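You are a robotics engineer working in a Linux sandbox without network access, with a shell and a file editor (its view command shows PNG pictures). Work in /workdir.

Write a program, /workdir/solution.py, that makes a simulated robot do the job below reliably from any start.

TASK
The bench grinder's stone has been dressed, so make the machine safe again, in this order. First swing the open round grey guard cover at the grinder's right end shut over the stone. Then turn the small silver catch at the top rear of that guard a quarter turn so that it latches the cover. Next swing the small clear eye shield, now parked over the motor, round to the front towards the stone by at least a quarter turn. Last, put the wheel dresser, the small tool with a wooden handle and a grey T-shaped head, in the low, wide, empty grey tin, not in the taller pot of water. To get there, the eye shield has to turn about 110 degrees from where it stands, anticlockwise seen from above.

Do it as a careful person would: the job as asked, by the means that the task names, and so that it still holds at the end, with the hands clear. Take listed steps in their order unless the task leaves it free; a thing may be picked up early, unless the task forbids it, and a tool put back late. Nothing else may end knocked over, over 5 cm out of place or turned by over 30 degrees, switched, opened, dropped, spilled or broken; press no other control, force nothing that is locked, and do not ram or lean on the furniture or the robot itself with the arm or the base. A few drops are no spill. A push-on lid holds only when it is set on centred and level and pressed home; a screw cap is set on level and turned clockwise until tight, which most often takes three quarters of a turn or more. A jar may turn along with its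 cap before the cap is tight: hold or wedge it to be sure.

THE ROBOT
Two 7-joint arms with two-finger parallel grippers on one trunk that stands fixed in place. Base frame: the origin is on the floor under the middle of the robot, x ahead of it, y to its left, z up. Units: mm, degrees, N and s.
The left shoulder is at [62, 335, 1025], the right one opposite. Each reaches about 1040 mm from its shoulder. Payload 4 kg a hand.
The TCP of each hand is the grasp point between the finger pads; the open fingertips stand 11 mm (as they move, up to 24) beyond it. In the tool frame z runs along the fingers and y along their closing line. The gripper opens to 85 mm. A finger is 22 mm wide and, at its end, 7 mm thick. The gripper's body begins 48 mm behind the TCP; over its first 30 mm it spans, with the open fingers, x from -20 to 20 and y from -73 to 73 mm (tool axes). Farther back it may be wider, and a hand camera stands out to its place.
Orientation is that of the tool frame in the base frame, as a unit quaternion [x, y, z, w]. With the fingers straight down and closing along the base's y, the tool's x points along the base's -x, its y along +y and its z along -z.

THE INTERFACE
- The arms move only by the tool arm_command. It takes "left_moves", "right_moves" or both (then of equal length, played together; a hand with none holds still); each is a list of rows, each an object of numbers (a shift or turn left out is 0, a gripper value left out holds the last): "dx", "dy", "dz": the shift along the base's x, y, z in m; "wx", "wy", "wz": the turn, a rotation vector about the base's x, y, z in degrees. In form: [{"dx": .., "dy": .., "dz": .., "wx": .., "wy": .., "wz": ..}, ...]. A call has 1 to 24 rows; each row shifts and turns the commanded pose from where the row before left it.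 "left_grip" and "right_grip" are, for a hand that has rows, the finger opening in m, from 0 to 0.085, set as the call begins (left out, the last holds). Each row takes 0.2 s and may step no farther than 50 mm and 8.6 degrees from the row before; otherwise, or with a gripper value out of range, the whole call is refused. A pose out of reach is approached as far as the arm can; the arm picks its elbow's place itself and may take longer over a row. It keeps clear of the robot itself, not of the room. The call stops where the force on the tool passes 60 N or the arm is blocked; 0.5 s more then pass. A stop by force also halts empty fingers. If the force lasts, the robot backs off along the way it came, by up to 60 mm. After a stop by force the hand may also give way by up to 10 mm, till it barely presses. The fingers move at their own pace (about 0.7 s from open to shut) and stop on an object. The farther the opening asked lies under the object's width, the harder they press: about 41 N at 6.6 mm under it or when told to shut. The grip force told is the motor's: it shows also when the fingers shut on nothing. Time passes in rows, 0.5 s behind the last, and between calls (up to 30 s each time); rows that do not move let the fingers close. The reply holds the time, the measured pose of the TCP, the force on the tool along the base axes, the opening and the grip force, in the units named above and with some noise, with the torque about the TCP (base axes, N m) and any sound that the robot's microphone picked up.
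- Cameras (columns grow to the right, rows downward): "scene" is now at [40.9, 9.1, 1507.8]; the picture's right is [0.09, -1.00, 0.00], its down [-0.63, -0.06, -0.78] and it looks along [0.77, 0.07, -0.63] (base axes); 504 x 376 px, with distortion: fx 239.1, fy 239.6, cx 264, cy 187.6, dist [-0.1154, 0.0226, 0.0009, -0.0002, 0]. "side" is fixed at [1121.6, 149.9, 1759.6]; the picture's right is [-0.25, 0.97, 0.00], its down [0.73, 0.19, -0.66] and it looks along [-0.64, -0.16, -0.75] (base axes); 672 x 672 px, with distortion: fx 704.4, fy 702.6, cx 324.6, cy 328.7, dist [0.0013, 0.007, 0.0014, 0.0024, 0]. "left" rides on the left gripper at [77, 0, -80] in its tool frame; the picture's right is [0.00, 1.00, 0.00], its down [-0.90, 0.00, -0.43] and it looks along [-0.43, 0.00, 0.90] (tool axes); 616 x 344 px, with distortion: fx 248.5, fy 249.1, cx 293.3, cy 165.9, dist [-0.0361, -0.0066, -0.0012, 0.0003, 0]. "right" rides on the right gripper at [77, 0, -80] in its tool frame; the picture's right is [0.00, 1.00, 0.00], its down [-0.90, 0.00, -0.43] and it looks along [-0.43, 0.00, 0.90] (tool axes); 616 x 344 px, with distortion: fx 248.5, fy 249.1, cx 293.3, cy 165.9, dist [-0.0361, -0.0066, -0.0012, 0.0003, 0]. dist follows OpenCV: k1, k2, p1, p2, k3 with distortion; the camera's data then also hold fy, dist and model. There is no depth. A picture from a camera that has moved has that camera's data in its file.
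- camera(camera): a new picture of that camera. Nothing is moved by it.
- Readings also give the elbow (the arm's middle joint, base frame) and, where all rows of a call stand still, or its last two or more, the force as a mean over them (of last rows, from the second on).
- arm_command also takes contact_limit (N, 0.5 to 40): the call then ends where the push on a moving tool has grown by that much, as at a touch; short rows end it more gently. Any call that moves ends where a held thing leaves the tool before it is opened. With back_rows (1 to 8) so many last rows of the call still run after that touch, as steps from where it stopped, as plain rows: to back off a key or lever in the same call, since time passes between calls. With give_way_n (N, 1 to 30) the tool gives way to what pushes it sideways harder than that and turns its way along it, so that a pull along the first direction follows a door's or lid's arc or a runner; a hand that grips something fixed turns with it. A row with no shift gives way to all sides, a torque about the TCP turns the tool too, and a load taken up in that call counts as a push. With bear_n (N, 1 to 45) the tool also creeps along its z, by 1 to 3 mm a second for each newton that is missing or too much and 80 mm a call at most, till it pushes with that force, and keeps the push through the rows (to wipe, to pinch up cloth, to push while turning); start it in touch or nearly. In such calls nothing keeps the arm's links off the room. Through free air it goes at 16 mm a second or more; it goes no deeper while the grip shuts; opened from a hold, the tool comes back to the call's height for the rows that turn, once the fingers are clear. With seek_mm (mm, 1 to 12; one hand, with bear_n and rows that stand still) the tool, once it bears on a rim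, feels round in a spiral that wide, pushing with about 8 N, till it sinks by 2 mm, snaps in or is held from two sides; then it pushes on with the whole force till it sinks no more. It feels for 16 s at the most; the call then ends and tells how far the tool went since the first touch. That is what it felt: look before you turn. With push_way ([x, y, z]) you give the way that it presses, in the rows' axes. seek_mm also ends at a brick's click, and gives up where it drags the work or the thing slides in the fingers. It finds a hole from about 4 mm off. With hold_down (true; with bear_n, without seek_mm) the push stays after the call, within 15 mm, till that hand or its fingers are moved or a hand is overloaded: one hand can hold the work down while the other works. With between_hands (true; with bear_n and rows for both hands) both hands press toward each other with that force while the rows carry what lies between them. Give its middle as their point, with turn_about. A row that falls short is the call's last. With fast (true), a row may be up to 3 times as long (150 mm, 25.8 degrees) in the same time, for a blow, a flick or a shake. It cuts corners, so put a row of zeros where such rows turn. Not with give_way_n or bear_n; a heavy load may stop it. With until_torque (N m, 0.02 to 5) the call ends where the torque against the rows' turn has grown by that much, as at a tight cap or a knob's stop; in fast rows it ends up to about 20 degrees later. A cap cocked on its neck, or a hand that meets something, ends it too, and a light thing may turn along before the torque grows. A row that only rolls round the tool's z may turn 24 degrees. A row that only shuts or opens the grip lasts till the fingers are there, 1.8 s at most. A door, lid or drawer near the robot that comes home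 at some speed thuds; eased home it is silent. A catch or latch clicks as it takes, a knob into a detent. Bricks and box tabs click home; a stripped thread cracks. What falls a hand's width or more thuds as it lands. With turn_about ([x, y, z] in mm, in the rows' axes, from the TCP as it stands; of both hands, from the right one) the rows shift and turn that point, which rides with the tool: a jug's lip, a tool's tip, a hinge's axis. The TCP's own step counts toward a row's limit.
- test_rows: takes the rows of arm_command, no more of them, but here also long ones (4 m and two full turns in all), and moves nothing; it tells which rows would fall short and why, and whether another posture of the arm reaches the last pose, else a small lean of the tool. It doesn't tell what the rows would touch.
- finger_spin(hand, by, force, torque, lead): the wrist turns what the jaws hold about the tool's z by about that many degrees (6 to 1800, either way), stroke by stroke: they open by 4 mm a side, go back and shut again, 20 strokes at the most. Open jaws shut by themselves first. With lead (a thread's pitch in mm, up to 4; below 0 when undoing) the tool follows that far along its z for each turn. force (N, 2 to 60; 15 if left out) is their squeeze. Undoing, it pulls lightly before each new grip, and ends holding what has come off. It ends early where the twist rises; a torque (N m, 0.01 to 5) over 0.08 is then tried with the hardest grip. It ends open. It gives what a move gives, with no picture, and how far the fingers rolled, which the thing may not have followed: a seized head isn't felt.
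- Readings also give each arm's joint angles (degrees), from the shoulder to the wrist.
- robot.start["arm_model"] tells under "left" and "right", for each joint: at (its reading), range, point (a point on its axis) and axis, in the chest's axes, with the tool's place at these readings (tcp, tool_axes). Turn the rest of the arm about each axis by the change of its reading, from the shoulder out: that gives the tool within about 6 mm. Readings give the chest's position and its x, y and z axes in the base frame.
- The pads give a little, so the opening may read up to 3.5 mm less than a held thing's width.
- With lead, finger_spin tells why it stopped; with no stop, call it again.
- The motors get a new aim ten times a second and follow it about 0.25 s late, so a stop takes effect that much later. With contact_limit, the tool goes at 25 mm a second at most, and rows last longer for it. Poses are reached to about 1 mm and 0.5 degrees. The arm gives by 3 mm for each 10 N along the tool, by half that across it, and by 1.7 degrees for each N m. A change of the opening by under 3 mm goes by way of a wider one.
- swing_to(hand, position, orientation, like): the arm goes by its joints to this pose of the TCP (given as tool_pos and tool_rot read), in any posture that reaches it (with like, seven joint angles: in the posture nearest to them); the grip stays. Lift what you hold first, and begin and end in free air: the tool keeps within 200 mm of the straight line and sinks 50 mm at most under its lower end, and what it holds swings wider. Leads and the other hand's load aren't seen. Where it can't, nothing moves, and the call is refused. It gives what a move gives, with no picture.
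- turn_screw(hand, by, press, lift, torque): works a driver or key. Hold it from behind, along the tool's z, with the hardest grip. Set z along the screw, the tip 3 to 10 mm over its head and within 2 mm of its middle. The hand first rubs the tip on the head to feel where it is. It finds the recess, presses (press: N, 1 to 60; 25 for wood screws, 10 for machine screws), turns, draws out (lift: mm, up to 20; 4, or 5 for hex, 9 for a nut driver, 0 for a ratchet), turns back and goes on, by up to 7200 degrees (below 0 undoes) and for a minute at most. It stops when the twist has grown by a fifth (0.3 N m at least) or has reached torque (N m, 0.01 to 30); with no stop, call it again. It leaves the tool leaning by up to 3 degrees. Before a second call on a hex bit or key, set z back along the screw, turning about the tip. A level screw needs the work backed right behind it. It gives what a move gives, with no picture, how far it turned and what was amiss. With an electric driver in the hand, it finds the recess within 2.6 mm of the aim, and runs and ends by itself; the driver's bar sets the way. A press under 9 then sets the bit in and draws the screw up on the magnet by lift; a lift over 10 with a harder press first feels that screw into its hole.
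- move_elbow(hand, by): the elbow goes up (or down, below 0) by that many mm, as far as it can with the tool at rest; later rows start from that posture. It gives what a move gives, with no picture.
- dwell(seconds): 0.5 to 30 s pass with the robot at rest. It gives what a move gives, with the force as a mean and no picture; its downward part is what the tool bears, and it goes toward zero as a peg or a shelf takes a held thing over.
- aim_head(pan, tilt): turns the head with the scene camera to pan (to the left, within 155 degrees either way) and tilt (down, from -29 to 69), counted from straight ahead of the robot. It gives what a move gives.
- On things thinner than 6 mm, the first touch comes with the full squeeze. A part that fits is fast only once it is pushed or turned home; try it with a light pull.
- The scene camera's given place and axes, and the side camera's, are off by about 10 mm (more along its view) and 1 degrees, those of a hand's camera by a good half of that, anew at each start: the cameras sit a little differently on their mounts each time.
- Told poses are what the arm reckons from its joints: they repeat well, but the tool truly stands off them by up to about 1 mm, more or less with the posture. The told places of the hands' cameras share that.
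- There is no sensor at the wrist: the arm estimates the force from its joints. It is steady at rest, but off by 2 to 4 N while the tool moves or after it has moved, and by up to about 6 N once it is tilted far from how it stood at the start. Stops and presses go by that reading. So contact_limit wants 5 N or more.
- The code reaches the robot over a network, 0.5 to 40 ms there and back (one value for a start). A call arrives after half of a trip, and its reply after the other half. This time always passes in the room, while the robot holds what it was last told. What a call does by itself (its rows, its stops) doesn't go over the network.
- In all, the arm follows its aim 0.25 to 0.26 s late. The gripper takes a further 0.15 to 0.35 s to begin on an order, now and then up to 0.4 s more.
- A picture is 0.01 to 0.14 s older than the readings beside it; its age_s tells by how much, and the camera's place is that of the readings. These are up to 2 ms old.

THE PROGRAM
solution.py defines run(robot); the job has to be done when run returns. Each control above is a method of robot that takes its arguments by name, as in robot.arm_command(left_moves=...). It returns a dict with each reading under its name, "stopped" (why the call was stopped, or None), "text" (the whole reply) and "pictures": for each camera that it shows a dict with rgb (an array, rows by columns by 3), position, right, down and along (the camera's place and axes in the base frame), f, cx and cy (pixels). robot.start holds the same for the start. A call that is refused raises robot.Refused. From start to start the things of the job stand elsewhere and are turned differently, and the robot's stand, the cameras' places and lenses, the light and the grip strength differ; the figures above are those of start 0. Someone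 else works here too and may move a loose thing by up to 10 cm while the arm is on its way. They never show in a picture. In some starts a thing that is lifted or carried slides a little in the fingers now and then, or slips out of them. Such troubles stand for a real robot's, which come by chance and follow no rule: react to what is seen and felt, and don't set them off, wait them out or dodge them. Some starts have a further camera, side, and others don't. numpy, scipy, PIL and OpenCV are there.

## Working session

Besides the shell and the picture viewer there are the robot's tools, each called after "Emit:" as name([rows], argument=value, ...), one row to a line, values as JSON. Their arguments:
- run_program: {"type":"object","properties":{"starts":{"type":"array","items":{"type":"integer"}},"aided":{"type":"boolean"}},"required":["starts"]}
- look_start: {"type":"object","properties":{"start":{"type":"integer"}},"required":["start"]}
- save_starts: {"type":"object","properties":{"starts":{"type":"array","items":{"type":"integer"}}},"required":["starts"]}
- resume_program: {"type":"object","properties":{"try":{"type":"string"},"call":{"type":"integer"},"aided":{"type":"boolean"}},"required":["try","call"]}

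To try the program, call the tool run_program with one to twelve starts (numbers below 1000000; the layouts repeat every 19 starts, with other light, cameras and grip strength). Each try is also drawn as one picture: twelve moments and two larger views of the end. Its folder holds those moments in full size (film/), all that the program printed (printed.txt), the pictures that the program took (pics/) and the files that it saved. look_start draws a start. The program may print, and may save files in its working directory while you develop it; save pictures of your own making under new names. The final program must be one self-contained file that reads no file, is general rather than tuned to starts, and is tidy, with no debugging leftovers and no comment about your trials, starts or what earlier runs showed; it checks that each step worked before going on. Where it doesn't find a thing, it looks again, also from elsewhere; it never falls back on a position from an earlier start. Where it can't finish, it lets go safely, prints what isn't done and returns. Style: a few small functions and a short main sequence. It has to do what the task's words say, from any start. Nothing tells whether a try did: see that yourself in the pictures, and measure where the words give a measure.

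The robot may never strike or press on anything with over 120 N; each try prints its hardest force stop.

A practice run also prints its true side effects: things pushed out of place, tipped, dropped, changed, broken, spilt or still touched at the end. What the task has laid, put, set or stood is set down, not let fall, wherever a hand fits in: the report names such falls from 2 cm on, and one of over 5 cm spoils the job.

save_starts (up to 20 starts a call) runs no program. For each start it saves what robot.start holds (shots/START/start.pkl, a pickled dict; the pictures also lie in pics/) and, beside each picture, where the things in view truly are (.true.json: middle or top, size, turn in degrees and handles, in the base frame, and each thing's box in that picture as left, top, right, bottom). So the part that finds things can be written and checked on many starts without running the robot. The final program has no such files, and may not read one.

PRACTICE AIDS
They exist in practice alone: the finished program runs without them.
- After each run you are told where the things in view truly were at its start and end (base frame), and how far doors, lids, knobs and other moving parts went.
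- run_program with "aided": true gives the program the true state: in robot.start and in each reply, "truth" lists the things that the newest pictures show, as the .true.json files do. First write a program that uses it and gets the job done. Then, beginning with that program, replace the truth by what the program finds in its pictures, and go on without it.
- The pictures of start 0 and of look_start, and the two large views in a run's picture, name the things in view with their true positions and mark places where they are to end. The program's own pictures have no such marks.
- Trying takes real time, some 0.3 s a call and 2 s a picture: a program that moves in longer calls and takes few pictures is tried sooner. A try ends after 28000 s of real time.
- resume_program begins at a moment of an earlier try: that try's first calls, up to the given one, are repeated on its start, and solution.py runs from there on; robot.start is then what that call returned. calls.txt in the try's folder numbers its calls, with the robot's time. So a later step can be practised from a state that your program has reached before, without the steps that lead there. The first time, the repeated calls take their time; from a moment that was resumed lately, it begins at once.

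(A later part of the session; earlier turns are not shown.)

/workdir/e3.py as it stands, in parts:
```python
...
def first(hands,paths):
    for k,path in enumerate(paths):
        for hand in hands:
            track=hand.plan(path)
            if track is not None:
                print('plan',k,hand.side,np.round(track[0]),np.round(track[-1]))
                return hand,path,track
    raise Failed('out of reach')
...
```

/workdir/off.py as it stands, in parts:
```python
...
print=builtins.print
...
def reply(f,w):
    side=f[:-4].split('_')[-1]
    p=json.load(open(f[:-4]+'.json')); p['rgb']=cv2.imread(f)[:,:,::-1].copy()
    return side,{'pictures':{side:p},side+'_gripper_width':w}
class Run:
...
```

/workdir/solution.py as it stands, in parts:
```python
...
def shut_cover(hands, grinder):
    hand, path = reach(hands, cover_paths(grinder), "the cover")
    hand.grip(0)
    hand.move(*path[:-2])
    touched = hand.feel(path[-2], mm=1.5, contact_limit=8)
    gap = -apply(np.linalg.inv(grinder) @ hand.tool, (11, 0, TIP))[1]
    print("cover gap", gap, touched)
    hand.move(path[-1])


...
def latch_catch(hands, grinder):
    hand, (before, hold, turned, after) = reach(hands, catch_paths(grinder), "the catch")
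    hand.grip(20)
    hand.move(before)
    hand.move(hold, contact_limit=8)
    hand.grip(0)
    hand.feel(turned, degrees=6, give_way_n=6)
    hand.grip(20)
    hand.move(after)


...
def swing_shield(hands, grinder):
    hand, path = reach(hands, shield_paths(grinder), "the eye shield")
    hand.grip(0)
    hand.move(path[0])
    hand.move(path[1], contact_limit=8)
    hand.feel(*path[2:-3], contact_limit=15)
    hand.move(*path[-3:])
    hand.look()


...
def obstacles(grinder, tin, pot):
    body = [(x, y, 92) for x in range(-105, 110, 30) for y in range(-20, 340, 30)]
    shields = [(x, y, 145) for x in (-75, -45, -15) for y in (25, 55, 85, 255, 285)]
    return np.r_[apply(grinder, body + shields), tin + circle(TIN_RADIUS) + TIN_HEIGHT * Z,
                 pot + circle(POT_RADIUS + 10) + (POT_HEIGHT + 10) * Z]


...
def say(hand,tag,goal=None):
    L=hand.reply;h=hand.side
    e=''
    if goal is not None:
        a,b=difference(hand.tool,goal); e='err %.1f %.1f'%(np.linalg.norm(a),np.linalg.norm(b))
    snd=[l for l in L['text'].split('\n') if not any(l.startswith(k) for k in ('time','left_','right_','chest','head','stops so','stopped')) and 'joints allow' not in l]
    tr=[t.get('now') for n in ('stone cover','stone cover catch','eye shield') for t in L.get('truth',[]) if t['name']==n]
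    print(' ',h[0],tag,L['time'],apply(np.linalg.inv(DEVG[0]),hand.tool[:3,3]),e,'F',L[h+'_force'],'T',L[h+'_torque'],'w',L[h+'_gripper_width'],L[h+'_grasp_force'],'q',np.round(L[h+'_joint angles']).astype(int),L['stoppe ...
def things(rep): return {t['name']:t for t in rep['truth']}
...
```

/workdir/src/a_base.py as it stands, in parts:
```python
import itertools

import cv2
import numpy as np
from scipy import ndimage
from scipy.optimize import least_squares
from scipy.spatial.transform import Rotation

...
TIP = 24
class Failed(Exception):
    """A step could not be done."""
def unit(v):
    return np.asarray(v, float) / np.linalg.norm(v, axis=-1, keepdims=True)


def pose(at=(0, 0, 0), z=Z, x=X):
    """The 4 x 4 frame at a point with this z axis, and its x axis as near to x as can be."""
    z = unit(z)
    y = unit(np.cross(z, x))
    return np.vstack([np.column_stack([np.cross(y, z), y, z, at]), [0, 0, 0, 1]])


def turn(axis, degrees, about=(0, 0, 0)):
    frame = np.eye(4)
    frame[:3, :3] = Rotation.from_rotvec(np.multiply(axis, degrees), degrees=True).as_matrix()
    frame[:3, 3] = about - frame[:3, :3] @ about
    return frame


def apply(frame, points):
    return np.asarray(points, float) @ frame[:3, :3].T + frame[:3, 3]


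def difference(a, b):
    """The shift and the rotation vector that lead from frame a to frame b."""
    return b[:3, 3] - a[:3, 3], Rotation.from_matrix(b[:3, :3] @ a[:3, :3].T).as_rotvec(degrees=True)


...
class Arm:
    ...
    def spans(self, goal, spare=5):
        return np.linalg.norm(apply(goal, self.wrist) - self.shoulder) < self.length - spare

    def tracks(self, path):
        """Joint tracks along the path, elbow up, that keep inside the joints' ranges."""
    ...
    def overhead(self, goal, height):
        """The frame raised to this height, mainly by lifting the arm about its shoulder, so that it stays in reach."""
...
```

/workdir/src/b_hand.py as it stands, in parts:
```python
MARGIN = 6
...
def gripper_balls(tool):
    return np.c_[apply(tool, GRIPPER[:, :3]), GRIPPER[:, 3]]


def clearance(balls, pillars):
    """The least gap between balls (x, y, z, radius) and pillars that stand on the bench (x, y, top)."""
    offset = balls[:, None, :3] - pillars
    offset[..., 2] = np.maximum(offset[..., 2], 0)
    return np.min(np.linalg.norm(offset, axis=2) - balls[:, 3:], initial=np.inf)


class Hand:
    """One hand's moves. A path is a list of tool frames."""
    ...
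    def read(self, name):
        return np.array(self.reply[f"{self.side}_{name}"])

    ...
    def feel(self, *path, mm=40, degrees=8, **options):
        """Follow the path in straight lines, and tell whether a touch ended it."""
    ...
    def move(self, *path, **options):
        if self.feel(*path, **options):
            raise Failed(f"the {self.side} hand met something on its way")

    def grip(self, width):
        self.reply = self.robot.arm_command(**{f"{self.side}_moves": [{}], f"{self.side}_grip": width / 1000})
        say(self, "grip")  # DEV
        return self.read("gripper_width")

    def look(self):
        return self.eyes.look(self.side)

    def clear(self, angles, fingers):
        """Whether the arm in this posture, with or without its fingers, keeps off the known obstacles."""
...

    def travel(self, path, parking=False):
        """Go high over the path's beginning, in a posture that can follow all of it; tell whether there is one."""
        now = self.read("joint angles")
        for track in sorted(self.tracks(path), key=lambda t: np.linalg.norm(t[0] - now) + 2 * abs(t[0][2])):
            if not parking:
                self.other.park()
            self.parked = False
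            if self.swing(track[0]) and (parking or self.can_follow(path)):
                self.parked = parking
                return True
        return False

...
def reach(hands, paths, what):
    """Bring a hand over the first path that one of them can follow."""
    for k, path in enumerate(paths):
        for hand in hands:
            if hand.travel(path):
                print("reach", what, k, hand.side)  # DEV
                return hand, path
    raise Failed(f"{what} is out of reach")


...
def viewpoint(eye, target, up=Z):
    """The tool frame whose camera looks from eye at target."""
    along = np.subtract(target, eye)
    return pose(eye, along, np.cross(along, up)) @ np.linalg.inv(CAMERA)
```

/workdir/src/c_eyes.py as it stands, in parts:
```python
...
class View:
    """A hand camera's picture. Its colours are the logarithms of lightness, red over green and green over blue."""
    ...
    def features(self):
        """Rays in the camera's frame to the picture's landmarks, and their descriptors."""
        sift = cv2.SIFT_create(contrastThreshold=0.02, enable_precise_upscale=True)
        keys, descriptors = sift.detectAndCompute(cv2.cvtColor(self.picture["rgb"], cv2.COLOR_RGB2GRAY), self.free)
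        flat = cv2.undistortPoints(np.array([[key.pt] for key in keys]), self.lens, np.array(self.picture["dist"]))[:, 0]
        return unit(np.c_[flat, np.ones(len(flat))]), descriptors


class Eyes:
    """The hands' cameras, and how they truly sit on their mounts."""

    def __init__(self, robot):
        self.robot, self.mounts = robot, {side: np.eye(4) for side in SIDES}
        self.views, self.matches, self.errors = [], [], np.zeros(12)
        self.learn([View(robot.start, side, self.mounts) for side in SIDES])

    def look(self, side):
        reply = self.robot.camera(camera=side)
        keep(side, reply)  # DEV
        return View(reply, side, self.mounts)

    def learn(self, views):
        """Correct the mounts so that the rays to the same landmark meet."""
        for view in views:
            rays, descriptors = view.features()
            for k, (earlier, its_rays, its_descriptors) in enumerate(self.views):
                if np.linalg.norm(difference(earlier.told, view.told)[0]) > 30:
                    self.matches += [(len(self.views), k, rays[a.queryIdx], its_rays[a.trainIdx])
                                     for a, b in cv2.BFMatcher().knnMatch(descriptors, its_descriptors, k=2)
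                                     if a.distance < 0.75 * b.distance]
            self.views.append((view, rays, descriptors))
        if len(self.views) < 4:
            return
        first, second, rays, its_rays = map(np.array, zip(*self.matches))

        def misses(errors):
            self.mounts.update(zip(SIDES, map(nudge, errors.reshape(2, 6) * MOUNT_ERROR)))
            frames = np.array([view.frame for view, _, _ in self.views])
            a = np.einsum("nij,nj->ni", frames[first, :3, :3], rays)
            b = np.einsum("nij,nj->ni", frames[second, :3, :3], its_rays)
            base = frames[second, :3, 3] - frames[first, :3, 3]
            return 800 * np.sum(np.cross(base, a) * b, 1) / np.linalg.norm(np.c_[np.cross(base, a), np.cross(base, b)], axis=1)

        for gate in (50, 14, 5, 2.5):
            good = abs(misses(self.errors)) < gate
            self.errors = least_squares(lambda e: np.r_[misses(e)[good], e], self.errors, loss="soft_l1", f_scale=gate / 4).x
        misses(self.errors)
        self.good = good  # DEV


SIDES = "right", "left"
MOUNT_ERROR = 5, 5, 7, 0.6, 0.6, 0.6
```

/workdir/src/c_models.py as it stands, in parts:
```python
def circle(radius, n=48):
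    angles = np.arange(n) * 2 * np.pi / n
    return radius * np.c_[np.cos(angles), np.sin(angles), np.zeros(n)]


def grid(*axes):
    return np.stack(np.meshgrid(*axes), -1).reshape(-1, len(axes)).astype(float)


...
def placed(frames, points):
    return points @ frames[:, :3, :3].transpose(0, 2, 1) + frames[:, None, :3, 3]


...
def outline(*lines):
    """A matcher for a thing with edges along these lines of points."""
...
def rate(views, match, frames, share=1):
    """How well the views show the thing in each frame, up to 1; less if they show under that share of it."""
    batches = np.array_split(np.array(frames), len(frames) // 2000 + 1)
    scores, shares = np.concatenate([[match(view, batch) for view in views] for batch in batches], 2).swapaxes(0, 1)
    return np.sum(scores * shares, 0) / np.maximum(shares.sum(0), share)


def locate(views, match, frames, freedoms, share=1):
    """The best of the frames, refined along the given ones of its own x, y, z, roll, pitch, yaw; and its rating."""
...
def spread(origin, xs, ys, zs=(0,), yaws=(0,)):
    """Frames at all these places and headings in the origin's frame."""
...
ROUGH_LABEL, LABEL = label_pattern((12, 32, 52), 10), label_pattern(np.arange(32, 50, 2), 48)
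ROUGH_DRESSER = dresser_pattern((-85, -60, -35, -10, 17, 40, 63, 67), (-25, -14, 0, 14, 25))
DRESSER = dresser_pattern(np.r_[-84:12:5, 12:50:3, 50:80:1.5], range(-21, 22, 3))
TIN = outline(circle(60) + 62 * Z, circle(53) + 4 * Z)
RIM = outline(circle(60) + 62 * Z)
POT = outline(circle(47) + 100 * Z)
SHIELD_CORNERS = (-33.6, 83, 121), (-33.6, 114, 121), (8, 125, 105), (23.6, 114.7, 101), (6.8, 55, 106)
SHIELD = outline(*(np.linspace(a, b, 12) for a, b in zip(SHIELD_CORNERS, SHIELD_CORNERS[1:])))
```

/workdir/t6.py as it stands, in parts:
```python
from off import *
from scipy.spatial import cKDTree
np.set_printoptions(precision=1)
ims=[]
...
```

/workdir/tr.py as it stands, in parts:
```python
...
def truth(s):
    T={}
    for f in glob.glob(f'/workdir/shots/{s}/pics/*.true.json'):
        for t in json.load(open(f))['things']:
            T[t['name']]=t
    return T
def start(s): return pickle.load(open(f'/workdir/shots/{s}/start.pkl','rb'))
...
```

View /workdir/v/a.png

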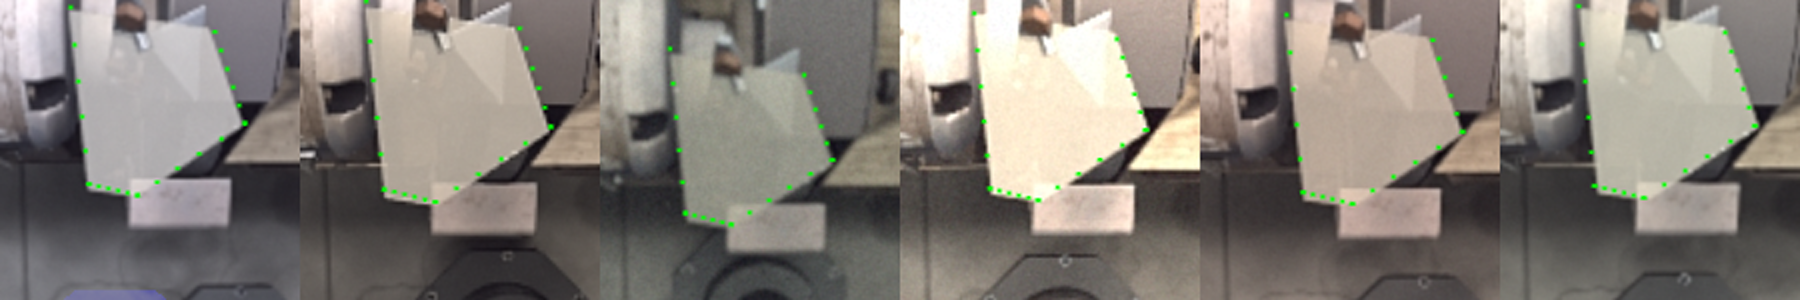

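```bash
cd /workdir && cp -r src src_old1 && python - <<'E'
s=open('src/b_hand.py').read()
s=s.replace('''    def travel(self, path, parking=False):
        """Go high over the path's beginning, in a posture that can follow all of it; tell whether there is one."""
        now = self.read("joint angles")
        for track in sorted(self.tracks(path), key=lambda t: np.linalg.norm(t[0] - now) + 2 * abs(t[0][2])):''','''    def travel(self, path, fingers=False, parking=False):
        """Go high over the path's beginning, in a posture that can follow all of it; tell whether there is one."""
        now = self.read("joint angles")
        for track in sorted(self.tracks(path, fingers), key=lambda t: np.linalg.norm(t[0] - now) + 2 * abs(t[0][2]))[:3]:''')
old=s[s.index("    for k, path in enumerate(paths):"):s.index('    raise Failed(f"{what} is out of reach")')]
s=s.replace(old,'''    for hand, path in itertools.product(hands, paths):
        if hand.travel(path):
            log("reach", what, hand.side)  # DEV
            return hand, path
''')
s=s.replace("print(","log(")
s=s.replace('''    def look(self):
        return self.eyes.look(self.side)
''','''    def look(self, *path):
        """A picture from the path's end."""
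        if path:
            self.move(*path)
        return self.eyes.look(self.side)
''')
open('src/b_hand.py','w').write(s)

s=open('src/c_eyes.py').read()
old=s[s.index("class Eyes:"):s.index("SIDES = ")]
s=s.replace(old,'''class Eyes:
    """The hands' cameras. Landmarks seen from several places tell how they truly sit on their mounts."""

    def __init__(self, robot):
        self.robot, self.mounts = robot, {side: np.eye(4) for side in SIDES}
        self.seen, self.matches, self.errors, self.landmarks = [], [], np.zeros(12), np.empty((0, 3))
        for side in SIDES:
            self.remember(View(robot.start, side, self.mounts))

    def look(self, side):
        reply = self.robot.camera(camera=side)
        keep(side, reply)  # DEV
        return View(reply, side, self.mounts)

    def remember(self, view):
        rays, descriptors = view.features()
        for k, (earlier, its_rays, its_descriptors) in enumerate(self.seen):
            if np.linalg.norm(difference(earlier.told, view.told)[0]) > 30:
                self.matches += [((len(self.seen), k), (rays[a.queryIdx], its_rays[a.trainIdx]))
                                 for a, b in cv2.BFMatcher().knnMatch(descriptors, its_descriptors, k=2)
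                                 if a.distance < 0.75 * b.distance]
        self.seen.append((view, rays, descriptors))

    def learn(self, views):
        """Correct the mounts so that the rays to each landmark meet, and note where they do."""
        if len(self.seen) > 12:
            return
        for view in views:
            self.remember(view)
        pairs, rays = map(np.array, zip(*self.matches))

        def intersect(errors):
            self.mounts.update(zip(SIDES, map(nudge, errors.reshape(2, 6) * MOUNT_ERROR)))
            frames = np.array([view.frame for view, _, _ in self.seen])[pairs]
            a, b = np.einsum("nkij,nkj->kni", frames[..., :3, :3], rays)
            base, normal = frames[:, 1, :3, 3] - frames[:, 0, :3, 3], np.cross(a, b)
            misses = np.sum(base * normal, 1) / np.linalg.norm(np.c_[np.cross(base, a), np.cross(base, b)], axis=1)
            parallax = np.linalg.norm(normal, axis=1)
            depth = np.sum(np.cross(base, b) * normal, 1) / parallax ** 2
            return misses / RAY_ERROR, frames[:, 0, :3, 3] + depth[:, None] * a, (parallax > 0.12) & (depth > 100)

        for gate in (50, 14, 5, 2.5):
            good = abs(intersect(self.errors)[0]) < gate
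            self.errors = least_squares(lambda errors: np.r_[intersect(errors)[0][good], errors], self.errors,
                                        loss="soft_l1", f_scale=gate / 4).x
        _, points, sharp = intersect(self.errors)
        points = np.unique(points[good & sharp].round(), axis=0)
        self.landmarks = points[cKDTree(points).query(points, 4)[0][:, 3] < 25]
        log("learn", len(self.seen), good.sum(), self.errors.reshape(2, 6)[0] * MOUNT_ERROR)  # DEV


''')
s+="RAY_ERROR = 1 / 800\n"
open('src/c_eyes.py','w').write(s)
s=open('src/a_base.py').read()
s=s.replace("from scipy import ndimage\n","").replace("from scipy.spatial.transform","from scipy.spatial import cKDTree\nfrom scipy.spatial.transform").replace("import itertools\n","import contextlib\nimport itertools\n")
open('src/a_base.py','w').write(s)
s=open('src/c_models.py').read()
s=s.replace("RIM = outline(circle(60) + 62 * Z)\n","")
open('src/c_models.py','w').write(s)
E
cat > src/d_steps.py <<'E'


HINGE = np.array([94, 0, 0.])
CATCH = np.array([58, 0, 83.])
POST = np.array([-13, 63, 113.])
BENCH = pose((0, 0, -115))
TIN_RADIUS, TIN_HEIGHT = 60, 62
POT_RADIUS, POT_HEIGHT = 47, 100
HANDLE_RADIUS = 9
UPRIGHT, FLAT, ROUND = (0, 1, 2, 5), (0, 1, 5), (0, 1)


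def look_from(hands, choices):
    """For each list of tool frames, a picture from the first one in reach."""
    views = []
    for frames in choices:
        for hand, frame in itertools.product(hands, frames):
            if hand.travel([frame]):
                views.append(hand.look(frame))
                break
    hands[0].eyes.learn(views)
    return views


def label_views(grinder, bearing, elevations):
    for elevation in np.radians(elevations):
        away = max(300, 190 / np.sin(elevation)) * np.array([0, -np.cos(elevation), np.sin(elevation)])
        yield grinder @ pose((0, 10, 20)) @ turn(Z, bearing) @ viewpoint(away, (0, 0, 0))


def find_grinder(hands):
    """Spot the stone's label from the right, then measure it from three sides."""
    anywhere = spread(np.eye(4), range(250, 850, 8), range(-500, 650, 8), (920, 980, 1040), (-45, 0, 45))
    sides = (-40, (50, 40, 60, 30)), (-15, (62, 55, 47, 40, 30)), (8, (38, 30, 45, 55, 24))
    for places in (((420, -150), (330, -480)), ((400, 100), (480, -330), (400, -720))):
        views = look_from(hands, [[viewpoint((x, y, hands[0].height + 100), (620, y + 330, 900))] for x, y in places])
        grinder, score = max((locate([view], ROUGH_LABEL, anywhere, UPRIGHT) for view in views), key=lambda found: found[1])
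        check("rough", grinder, score)  # DEV
        if score > 0.65:
            grinder, _ = locate(views, ROUGH_LABEL, [grinder], UPRIGHT)
            check("rough2", grinder, _)  # DEV
            views = look_from(hands, [label_views(grinder, *side) for side in sides])
            grinder, _ = locate(views, ROUGH_LABEL, spread(grinder, *[range(-42, 43, 7)] * 3), UPRIGHT)
            grinder, score = locate(views, LABEL, [grinder], UPRIGHT, share=2)
            check("GRINDER", grinder, score)  # DEV
            if score > 0.65:
                return grinder
    raise Failed("the grinder's open stone is not to be seen")


def cover_paths(grinder):
    tips = [apply(turn(Z, angle, HINGE), (-32, -14, 45)) for angle in (97, *range(85, -1, -5))]
    tips = [tips[0] + (0, -25, 70), *tips, (-32, 5, 45), (-32, -45, 65)]
    for tilt in (30, 45, 20, 10, 0, 60):
        yield [grinder @ pose(tip) @ turn(X, -tilt) @ pose(z=Y, x=Z) @ pose(-TIP * Z) for tip in tips]


def shut_cover(hands, grinder):
    """Push the cover round its hinge with the shut fingers till it bears on the guard."""
    hand, (*arc, home, away) = reach(hands, cover_paths(grinder), "the cover")
    hand.grip(0)
    hand.move(*arc)
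    touched = hand.feel(home, mm=1.5, contact_limit=8)
    gap = -apply(np.linalg.inv(grinder) @ hand.tool, (11, 0, TIP))[1]
    log("COVER gap %.1f" % gap, touched)  # DEV
    hand.move(away)
    require(touched and gap < 5, "the cover does not bear on the guard")


def catch_paths(grinder):
    for flip in (0, 180):
        hold = grinder @ pose(CATCH - (TIP + 8) * Y, Y, np.cross(CATCH, Y)) @ turn(Z, flip)
        turned = hold @ turn(Z, 92)
        yield [hold @ pose(-25 * Z), hold, turned, turned @ pose(-30 * Z)]


def latch_catch(hands, grinder):
    """Pinch the catch's wing and turn it; it has gone along if it still lies flat between the pads."""
    hand, (before, hold, turned, _) = reach(hands, catch_paths(grinder), "the catch")
    hand.grip(20)
    hand.move(before)
    if not hand.feel(hold, contact_limit=8) and hand.grip(0) > 1:
        hand.feel(turned, degrees=6, give_way_n=6)
    width, angle = hand.read("gripper_width"), np.linalg.norm(difference(hold, hand.tool)[1])
    log("CATCH", width, "%.1f" % angle)  # DEV
    hand.grip(20)
    hand.move(hand.aim @ pose(-30 * Z))
    require(1 < width < 5 and angle > 85, "the catch has not made its quarter turn")


def shield_paths(grinder):
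    tips = [apply(turn(Z, angle, POST), (31, 100, 88)) for angle in range(-10, 111, 10)]
    tips = [tips[0] + 60 * Z, *tips, tips[-2], tips[-2] + 60 * Z, (-110, 70, 170)]
    for tilt in (15, 0, 30):
        yield [grinder @ pose(tip) @ turn(Y, -tilt) @ pose(z=-Z) @ pose(-TIP * Z) for tip in tips]


def swing_shield(hands, grinder):
    """Lower the shut fingers behind the shield, draw them round its post, and measure its angle from above."""
    hand, (over, behind, *arc, back, up, lookout) = reach(hands, shield_paths(grinder), "the eye shield")
    hand.grip(0)
    hand.move(over)
    blocked = hand.feel(behind, contact_limit=8) or hand.feel(*arc, back, contact_limit=15)
    view = hand.look(pose(60 * Z) @ hand.aim if blocked else up, lookout)
    shield, score = locate([view], SHIELD, [grinder @ turn(Z, angle, POST) for angle in range(130)], ROUND)
    log("SHIELD", difference(grinder, shield)[1][2], "%.2f" % score)  # DEV
    require(score > 0.35 and difference(grinder, shield)[1][2] > 102, "the eye shield has not swung far enough")


def nearest(hands, point):
    return sorted(hands, key=lambda hand: np.linalg.norm(hand.arm.shoulder - point))


def look_down(hands, spot):
    """Two pictures of a spot on the bench from travelling height, as steep as can be."""
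    for back, heading, hand in itertools.product(range(60, 500, 60), (0, 90, -90, 180), nearest(hands, spot - 150 * Y)[:1]):
        ahead = unit((spot - hand.arm.shoulder) * [1, 1, 0])
        eye = np.r_[spot[:2], hand.height + 60] - back * ahead
        path = [viewpoint(eye + side * np.cross(ahead, Z), spot, apply(turn(Z, heading), ahead)) for side in (-50, 50)]
        if hand.travel(path, fingers=True):
            log("down", hand.side, back, heading)  # DEV
            hand.grip(85)
            views = [hand.look(frame) for frame in path]
            hand.eyes.learn(views)
            return views
    return []


def search(hands, grinder, spots):
    """Look down on these places of the bench in turn; give the pictures and a frame at the place."""
    for x, y in spots:
        place = grinder @ BENCH @ pose((x, y, 0))
        views = look_down(hands, place[:3, 3])
        if views:
            yield views, place


def note_obstacles(hands, grinder, *more):
    body = grid(range(-105, 110, 30), range(-20, 340, 30), [92])
    shields = grid((-75, -45, -15), (25, 55, 85, 255, 285), [145])
    for hand in hands:
        hand.pillars = np.concatenate([apply(grinder, np.r_[body, shields]), *more])


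def find_tin(hands, grinder):
    """The tin's frame and whether the dresser lies in it. The tin and what stands round it are noted as obstacles."""
    for views, place in search(hands, grinder, ((300, -160), (200, -300), (400, -100), (300, -550))):
        around = spread(place, range(-240, 241, 3), range(-270, 271, 3))
        tin, score = locate(views, TIN, around, ROUND)
        check("TIN", tin, score)  # DEV
        if score > 0.45:
            pots = placed(around[rate(views, POT, around) > 0.4], circle(POT_RADIUS + 5, 24) + (POT_HEIGHT + 5) * Z)
            tall = hands[0].eyes.landmarks[hands[0].eyes.landmarks[:, 2] > tin[2, 3] + 50]
            note_obstacles(hands, grinder, apply(tin, circle(TIN_RADIUS) + TIN_HEIGHT * Z), tall, *pots)
            inside = spread(tin, range(-24, 25, 8), range(-24, 25, 8), yaws=range(0, 360, 10)) @ leaning(44, 0)
            log("INSIDE %.2f" % locate(views, DRESSER, inside, FLAT)[1], len(pots), len(tall))  # DEV
            return tin, locate(views, DRESSER, inside, FLAT)[1] > 0.62
    raise Failed("the tin is not to be seen")


def spot_dresser(views, place, depth, width):
    """The best guess at the dresser lying on the bench round a place, and its rating."""
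    around = spread(place, range(-depth, depth + 1, 8), range(-width, width + 1, 8), yaws=range(0, 360, 12))
    guesses = around[np.argsort(rate(views, ROUGH_DRESSER, around))[-100:]]
    best = guesses[np.argmax(rate(views, DRESSER, guesses))]
    ways_round = best, best @ turn(Z, 180, -25 * X)
    return max((locate(views, DRESSER, [guess], FLAT) for guess in ways_round), key=lambda found: found[1])


def find_dresser(hands, grinder):
    for views, place in search(hands, grinder, ((50, -380), (280, -220), (80, -650), (350, -500), (400, -50))):
        dresser, score = spot_dresser(views, place @ pose(HANDLE_RADIUS * Z), 240, 360)
        check("DRESSER", dresser, score)  # DEV
        if score > 0.72:
            return dresser
    raise Failed("the dresser is not to be seen")


def grasps():
    """Tool frames in the dresser's frame that keep the fingertips off the bench, each with its cost."""
    for flip, pitch, roll in itertools.product((-1, 1), range(-30, 31, 10), (0, -8, 8)):
        beyond = HANDLE_RADIUS - 2 - 11 * abs(np.sin(np.radians(pitch))) - 18 * abs(np.sin(np.radians(roll)))
        if beyond > 1:
            grasp = pose(-8 * X) @ turn(X, roll) @ turn(Y, pitch) @ pose(z=-Z, x=flip * X) @ pose((beyond - TIP) * Z)
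            yield (pitch / 15) ** 2 + abs(roll) / 4 + 3 * (flip > 0), grasp


def leaning(out, roll):
    """The dresser in the tin's frame, with its head on the floor this far out and its handle on the rim opposite."""
    head = np.array([out, 0, 11 + 15 * abs(np.sin(np.radians(roll)))])
    run, rise = out + TIN_RADIUS, TIN_HEIGHT - head[2]
    slope = np.degrees(np.arctan2(rise, run) + np.arcsin(HANDLE_RADIUS / np.hypot(run, rise)))
    return pose(head) @ turn(Y, slope) @ turn(X, roll) @ pose(-71 * X)


def tin_rests(tin):
    return [((44 - out) / 5 + (roll / 12) ** 2, tin @ turn(Z, heading) @ leaning(out, roll))
            for heading, out, roll in grid(range(0, 360, 15), (44, 28, 12), (0, -15, 15, -30, 30))]


def relay_rests(grinder, taker):
    """Frames of the dresser on the bench where the cover stood, ready for the other hand."""
    spot = apply(grinder @ BENCH, (30, -200, HANDLE_RADIUS))
    return [(abs(angle) / 15, pose(spot, Z, taker.arm.shoulder - spot) @ turn(Z, angle)) for angle in range(-90, 91, 15)]


def descent(hand, tool, *heights):
    return [hand.arm.overhead(tool, tool[2, 3] + height) for height in heights] + [tool]


def has_room(hand, path):
    return clearance(gripper_balls(path[-1]), hand.pillars) > MARGIN and next(hand.tracks(path, True), None) is not None


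def ranked(hand, grasp, rests):
    """The rests in reach with this grasp and their costs; fingers down and camera up are best."""
    tools = [(cost, rest, rest @ grasp) for cost, rest in rests]
    return sorted(((cost + 3 * (tool[2, 2] - tool[2, 0]), rest) for cost, rest, tool in tools if hand.arm.spans(tool, 10)),
                  key=lambda option: option[0])


def ways_to_take(hands, dresser, rests):
    """The hands and grasps that can pick the dresser up and lay it in one of the rests, the best first."""
    options = [(a + b + 0.5 * hand.parked, hand, k, grasp, rest) for hand in hands for k, (a, grasp) in enumerate(grasps())
               if hand.arm.spans(dresser @ grasp) for b, rest in ranked(hand, grasp, rests)]
    open_ways = {}
    for _, hand, k, grasp, rest in sorted(options, key=lambda option: option[0]):
        if (hand, k) not in open_ways:
            open_ways[hand, k] = has_room(hand, descent(hand, dresser @ grasp, 100))
        if open_ways[hand, k] and has_room(hand, descent(hand, rest @ grasp, 110, 65)):
            open_ways[hand, k] = False
            log("WAY", hand.side, "%.1f" % _, "z", grasp[:3, 2] * 100, "flip", grasp[0, 0] > 0)  # DEV
            yield hand, grasp


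def holds(hand):
    return 10 < hand.read("gripper_width") < 24 and hand.read("grasp_force") > 5


def pick_up(hand, dresser, grasp):
    """Come down on the handle, making sure on the way that it is still there; give the grasp as it has turned out."""
    hand.grip(85)
    view = hand.look(descent(hand, dresser @ grasp, 100)[0])
    seen, score = spot_dresser([view], dresser, 16, 16)
    check("HOVER", seen, score)  # DEV
    require(score > 0.7 and close(seen, dresser, 15, 8), "the dresser has been moved")
    hover, tool = descent(hand, seen @ grasp, 100)
    hand.grip(40)
    view = hand.look(pose(25 * Z) @ tool)
    again, score = locate([view], DRESSER, [seen], FLAT, share=0.4)
    check("LOW", again, score)  # DEV
    require(score > 0.55 and close(again, seen, 8, 8), "the dresser has been moved")
    if hand.feel(tool, contact_limit=7):
        require(hand.tool[2, 3] < tool[2, 3] + 6, "something lies under the fingers")
        hand.move(pose(3 * Z) @ hand.tool)
    hand.grip(0)
    if not holds(hand):
        hand.grip(40)
    view = hand.look(pose(25 * Z) @ tool, hover)
    require(holds(hand), "the fingers have missed the dresser")
    held, score = locate([view], DRESSER, [hand.tool @ np.linalg.inv(grasp)], ROUND, share=0.3)
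    check("HELD", held, score)  # DEV
    along = (np.linalg.inv(held) @ hand.tool)[0, 3] - grasp[0, 3]
    return pose(along * X) @ grasp if score > 0.5 else grasp


def lay_down(hand, grasp, rests, tin=None):
    """Lower the dresser into the best rest till it touches, and let go; with a tin, only if that is seen round it."""
    paths = (descent(hand, rest @ grasp, 110, 65) for _, rest in ranked(hand, grasp, rests))
    path = next((path for path in paths if has_room(hand, path) and hand.travel(path, fingers=True)), None)
    require(path, "the place for the dresser is out of reach")
    over, near, tool = path
    hand.move(over)
    hand.look()  # DEV
    require(holds(hand), "the dresser has slipped out of the fingers")
    hand.feel(near, tool, pose(-6 * Z) @ tool, mm=4, contact_limit=7)
    require(hand.tool[2, 3] < tool[2, 3] + 20, "the dresser has come down on something else")
    if tin is not None:
        seen, score = locate([hand.look()], TIN, spread(tin, range(-12, 13, 2), range(-12, 13, 2)), ROUND, share=0.2)
        check("RIM", seen, score)  # DEV
        require(score > 0.3, "the tin has been moved")
    hand.grip(36)
    hand.move(hand.aim @ pose(-22 * Z), over, mm=20)


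def carry(hands, dresser, rests, tin=None):
    """Move the dresser to one of the rests, or else put it back; tell whether a hand can do that at all."""
    for hand, grasp in ways_to_take(hands, dresser, rests):
        if hand.travel(descent(hand, dresser @ grasp, 100), fingers=True):
            try:
                grasp = pick_up(hand, dresser, grasp)
                lay_down(hand, grasp, rests, tin)
            finally:
                if holds(hand):
                    lay_down(hand, grasp, [(0, dresser)])
            return True
    return False


def stow_dresser(hands, grinder):
    """Lay the dresser in the tin, by way of the bench if the hand that reaches it does not reach the tin."""
    for _ in range(3):
        tin, stowed = find_tin(hands, grinder)
        if stowed:
            return
        dresser = find_dresser(hands, grinder)
        require(carry(hands, dresser, tin_rests(tin), tin)
                or carry(hands, dresser, relay_rests(grinder, nearest(hands, tin[:3, 3])[0])), "the dresser is out of reach")
    raise Failed("the dresser does not stay in the tin")


def require(condition, trouble):
    if not condition:
        raise Failed(trouble)


def close(a, b, mm, degrees):
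    return np.all(np.linalg.norm(difference(a, b), axis=1) < (mm, degrees))


def persist(step, attempts, *arguments):
    for _ in range(attempts - 1):
        with contextlib.suppress(Failed):
            return step(*arguments)
    return step(*arguments)


def withdraw(hand):
    """Set down whatever the hand still holds, and lift it clear."""
    with contextlib.suppress(Failed, hand.robot.Refused):
        if holds(hand):
            hand.feel(pose(-400 * Z) @ hand.aim, contact_limit=7)
            hand.grip(40)
        hand.rise()


STEPS = (("shut the guard cover", shut_cover, 3), ("latch the catch", latch_catch, 3),
         ("swing the eye shield", swing_shield, 3), ("put the dresser in the tin", stow_dresser, 6))


def run(robot):
    begin(robot)  # DEV
    eyes = Eyes(robot)
    hands = [Hand(robot, side, eyes) for side in SIDES]
    hands[1].other, hands[0].other = hands
    left_to_do = [name for name, _, _ in STEPS]
    try:
        grinder = persist(find_grinder, 2, hands)
        note_obstacles(hands, grinder)
        for name, step, attempts in STEPS:
            persist(step, attempts, hands, grinder)
            left_to_do.remove(name)
    except (Failed, robot.Refused) as trouble:
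        print(f"Stopped: {trouble}. Not done: {', '.join(left_to_do)}.")
    for hand in hands:
        withdraw(hand)
    finish()  # DEV
E
cat > src/dev.py <<'E'


import json
np.set_printoptions(precision=1, suppress=True, linewidth=200)
DEVG=[np.eye(4)]; DEVT={}; DEVF=[]
def log(*a):
    with open('log.txt','a') as f: print(*a,file=f)
def say(hand,tag,goal=None):
    L=hand.reply;h=hand.side
    e=''
    if goal is not None:
        a,b=difference(hand.tool,goal); e='err %.1f %.1f'%(np.linalg.norm(a),np.linalg.norm(b))
    snd=[l for l in L['text'].split('\n') if not any(l.startswith(k) for k in ('time','left_','right_','chest','head','stops so','stopped')) and 'joints allow' not in l]
    tr=[t.get('now') for n in ('stone cover','stone cover catch','eye shield') for t in L.get('truth',[]) if t['name']==n]
    log(' ',h[0],tag,L['time'],apply(np.linalg.inv(DEVG[0]),hand.tool[:3,3]),e,'F',L[h+'_force'],'w',L[h+'_gripper_width'],L[h+'_grasp_force'],'q',np.round(L[h+'_joint angles']).astype(int),L['stopped'] or '',snd or '',tr or '')
def things(rep): return {t['name']:t for t in rep.get('truth',[])}
def true_grinder(rep):
    T=things(rep); ax=-unit(T['grinding wheel']['axis'] if 'grinding wheel' in T else T['stone cover catch']['axis'])
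    return pose(T['stone cover']['pivot'],Z,np.cross(ax,Z))@pose((-94,0,0))
def keep(cam,r):
    DEVT.update(things(r))
    with open('truth.jsonl','a') as f: f.write(json.dumps([cam,{t['name']:t for t in r.get('truth',[]) if t['name'] in ('wheel dresser','drain tin','quench pot','eye shield','stone cover','stone cover catch')},r[cam+'_gripper_width'],list(r[cam+'_tool_pos']),list(r[cam+'_tool_rot'])])+'\n')
    log('  look',cam,r['time'],[(t['centre'],t['yaw'],t['tilt']) for t in r.get('truth',[]) if t['name'] in('wheel dresser','drain tin')])
def begin(robot):
    DEVT.clear(); DEVF.clear(); DEVT.update(things(robot.start))
    if 'stone cover' in DEVT: DEVG[0]=true_grinder(robot.start)
def check(tag,F,score):
    e=''
    if tag in('rough','rough2','GRINDER'):
        if DEVT: e=np.concatenate(difference(np.eye(4),np.linalg.inv(DEVG[0])@F))[[0,1,2,5]]
        else: DEVG[0]=F
    elif tag in('TIN','RIM'):
        if 'drain tin' in DEVT: e=F[:2,3]-DEVT['drain tin']['centre'][:2]
    elif 'wheel dresser' in DEVT:
        t=DEVT['wheel dresser']; e=np.concatenate(difference(np.eye(4),np.linalg.inv(pose(t['centre'])@turn(Z,t['yaw'])@turn(Y,t['tilt']))@F))
    log(tag,'%.2f'%score,'at',F[:3,3],'%.1f'%np.degrees(np.arctan2(F[1,0],F[0,0])),'err',e)
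def _init(self,why): Exception.__init__(self,why); log('FAILED',why); DEVF.append(why)
Failed.__init__=_init
def finish(): print('retries:',DEVF)
E
cat > mk.sh <<'E'
cd /workdir; cat src/a_base.py src/b_hand.py src/c_eyes.py src/c_models.py src/d_steps.py src/dev.py > solution.py; python -c "import solution"
E
sh mk.sh; cat > dry.py <<'E'
from off import *
log=lambda *a:None
class R: pass
rng=np.random.default_rng(0)
for s in map(int,sys.argv[2:]):
  r=R(); r.start=tr.start(s); r.start['truth']=list(tr.truth(s).values())
  G=true_grinder(r.start); T=things(r.start)
  hands=[Hand(r,x,None) for x in SIDES]
  d=T['wheel dresser'];t=T['drain tin']
  for k in range(int(sys.argv[1])):
    D=pose(d['centre'])@turn(Z,d['yaw']);tin=pose(np.r_[t['centre'][:2],860]); t0=time.time()
    if k: D=pose(apply(turn(Z,rng.uniform(0,360)),95*X))@D@turn(Z,rng.uniform(-30,30))
    note_obstacles(hands,G,apply(tin,circle(60)+62*Z),apply(G,circle(52)+(266,-252,-10)),apply(G,[(280,10,80),(260,0,60),(300,30,70),(220,0,0),(490,-60,110),(480,-120,110),(500,0,110)]))
    w=next(ways_to_take(hands,D,tin_rests(tin)),None); msg='direct'
    if w is None:
        rs=relay_rests(G,nearest(hands,tin[:3,3])[0]); w=next(ways_to_take(hands,D,rs),None); msg='NONE'
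        if w:
            rest=next(x for _,x in ranked(*w,rs) if has_room(w[0],descent(w[0],x@w[1],110,65))); w2=next(ways_to_take(hands,rest,tin_rests(tin)),None)
            msg='relay '+str(w2 and (w2[0].side,w2[1][:3,2]*100))
    print(s,k,apply(np.linalg.inv(G),D[:3,3])[:2],msg,w and (w[0].side,w[1][:3,2]*100,w[1][0,0]>0),'%.1fs'%(time.time()-t0))
E
python dry.py 1 $(seq 0 18)
```

```text
0 0 [  17. -296.] direct ('right', array([   0.,    0., -100.]), np.False_) 0.1s
1 0 [  61. -450.] direct ('right', array([-34.2,   0. , -94. ]), np.False_) 0.1s
2 0 [  -4. -355.] direct ('left', array([-17.4,   0. , -98.5]), np.False_) 0.1s
3 0 [  16. -451.] direct ('right', array([-34.2,   0. , -94. ]), np.False_) 0.1s
4 0 [  52. -436.] direct ('right', array([-34.2,   0. , -94. ]), np.False_) 0.1s
5 0 [ 103. -491.] direct ('right', array([-17.4,   0. , -98.5]), np.False_) 0.1s
6 0 [  53. -267.] direct ('left', array([-17.4, -13.7, -97.5]), np.False_) 0.1s
7 0 [   4.2 -403.8] direct ('right', array([   0.,    0., -100.]), np.False_) 0.1s
8 0 [  -1. -392.] direct ('right', array([-17.4,   0. , -98.5]), np.False_) 0.1s
9 0 [ -25. -258.] direct ('left', array([-17.4,   0. , -98.5]), np.False_) 0.2s
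10 0 [  31. -287.] direct ('left', array([   0.,    0., -100.]), np.False_) 0.1s
11 0 [ 109. -358.] direct ('right', array([-34.2,   0. , -94. ]), np.False_) 0.2s
12 0 [  90. -312.] direct ('right', array([-17.4,   0. , -98.5]), np.False_) 0.1s
13 0 [  62. -546.] direct ('right', array([-34.2,   0. , -94. ]), np.False_) 0.1s
14 0 [ 121. -298.] direct ('right', array([-34.2,   0. , -94. ]), np.False_) 0.1s
15 0 [  90. -427.] direct ('right', array([   0.,    0., -100.]), np.False_) 0.1s
16 0 [  26.1 -244.7] direct ('right', array([   0.,    0., -100.]), np.False_) 0.1s
17 0 [  48. -570.] direct ('right', array([-17.4,   0. , -98.5]), np.False_) 0.1s
18 0 [  62. -574.] direct ('right', array([-34.2,   0. , -94. ]), np.False_) 0.1s
```

```bash
cd /workdir && python dry.py 12 $(seq 0 18) > v/dry.txt; grep -c direct v/dry.txt; grep -v direct v/dry.txt
```

```text
214
3 7 [ 106.2 -481. ] relay ('right', array([-34.2,   0. , -94. ])) ('right', array([-17.4,   0. , -98.5]), np.False_) 0.4s
4 11 [ 143.9 -412.1] relay ('left', array([   0.,    0., -100.])) ('right', array([-17.4,   0. , -98.5]), np.False_) 0.3s
6 1 [  87.8 -355.4] relay ('left', array([-17.4,   0. , -98.5])) ('right', array([  0. , -13.9, -99. ]), np.False_) 0.2s
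6 3 [  92.4 -353.4] relay ('left', array([-17.4,   0. , -98.5])) ('right', array([  0. , -13.9, -99. ]), np.False_) 0.2s
6 4 [ 144.9 -291.2] relay ('left', array([-17.4,   0. , -98.5])) ('right', array([ 17.4,   0. , -98.5]), np.False_) 0.2s
6 6 [ 108.  -344.5] relay ('left', array([-17.4,   0. , -98.5])) ('right', array([ 17.4,   0. , -98.5]), np.False_) 0.2s
6 8 [ 144.5 -241.6] relay ('left', array([-17.4,   0. , -98.5])) ('left', array([ 17.4, -13.7, -97.5]), np.False_) 0.2s
6 10 [ 147.8 -261.1] relay ('left', array([-17.4,   0. , -98.5])) ('left', array([ 17.4, -13.7, -97.5]), np.False_) 0.2s
6 11 [ 136.6 -222. ] relay ('left', array([-17.4,   0. , -98.5])) ('left', array([  0. , -13.9, -99. ]), np.False_) 0.2s
7 4 [ -90.7 -407.2] relay ('right', array([   0.,    0., -100.])) ('left', array([ 34.2,   0. , -94. ]), np.False_) 1.6s
13 9 [ 154.  -522.2] relay ('left', array([-17.4,   0. , -98.5])) ('right', array([-17.4,   0. , -98.5]), np.False_) 0.3s
14 1 [ 216.  -299.8] NONE None 0.1s
14 6 [ 155.6 -209.5] relay ('right', array([-34.2,   0. , -94. ])) ('right', array([   0.,    0., -100.]), np.False_) 0.3s
14 10 [ 163.9 -213.2] relay ('right', array([-34.2,   0. , -94. ])) ('right', array([-17.4,  13.7, -97.5]), np.False_) 0.3s
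```

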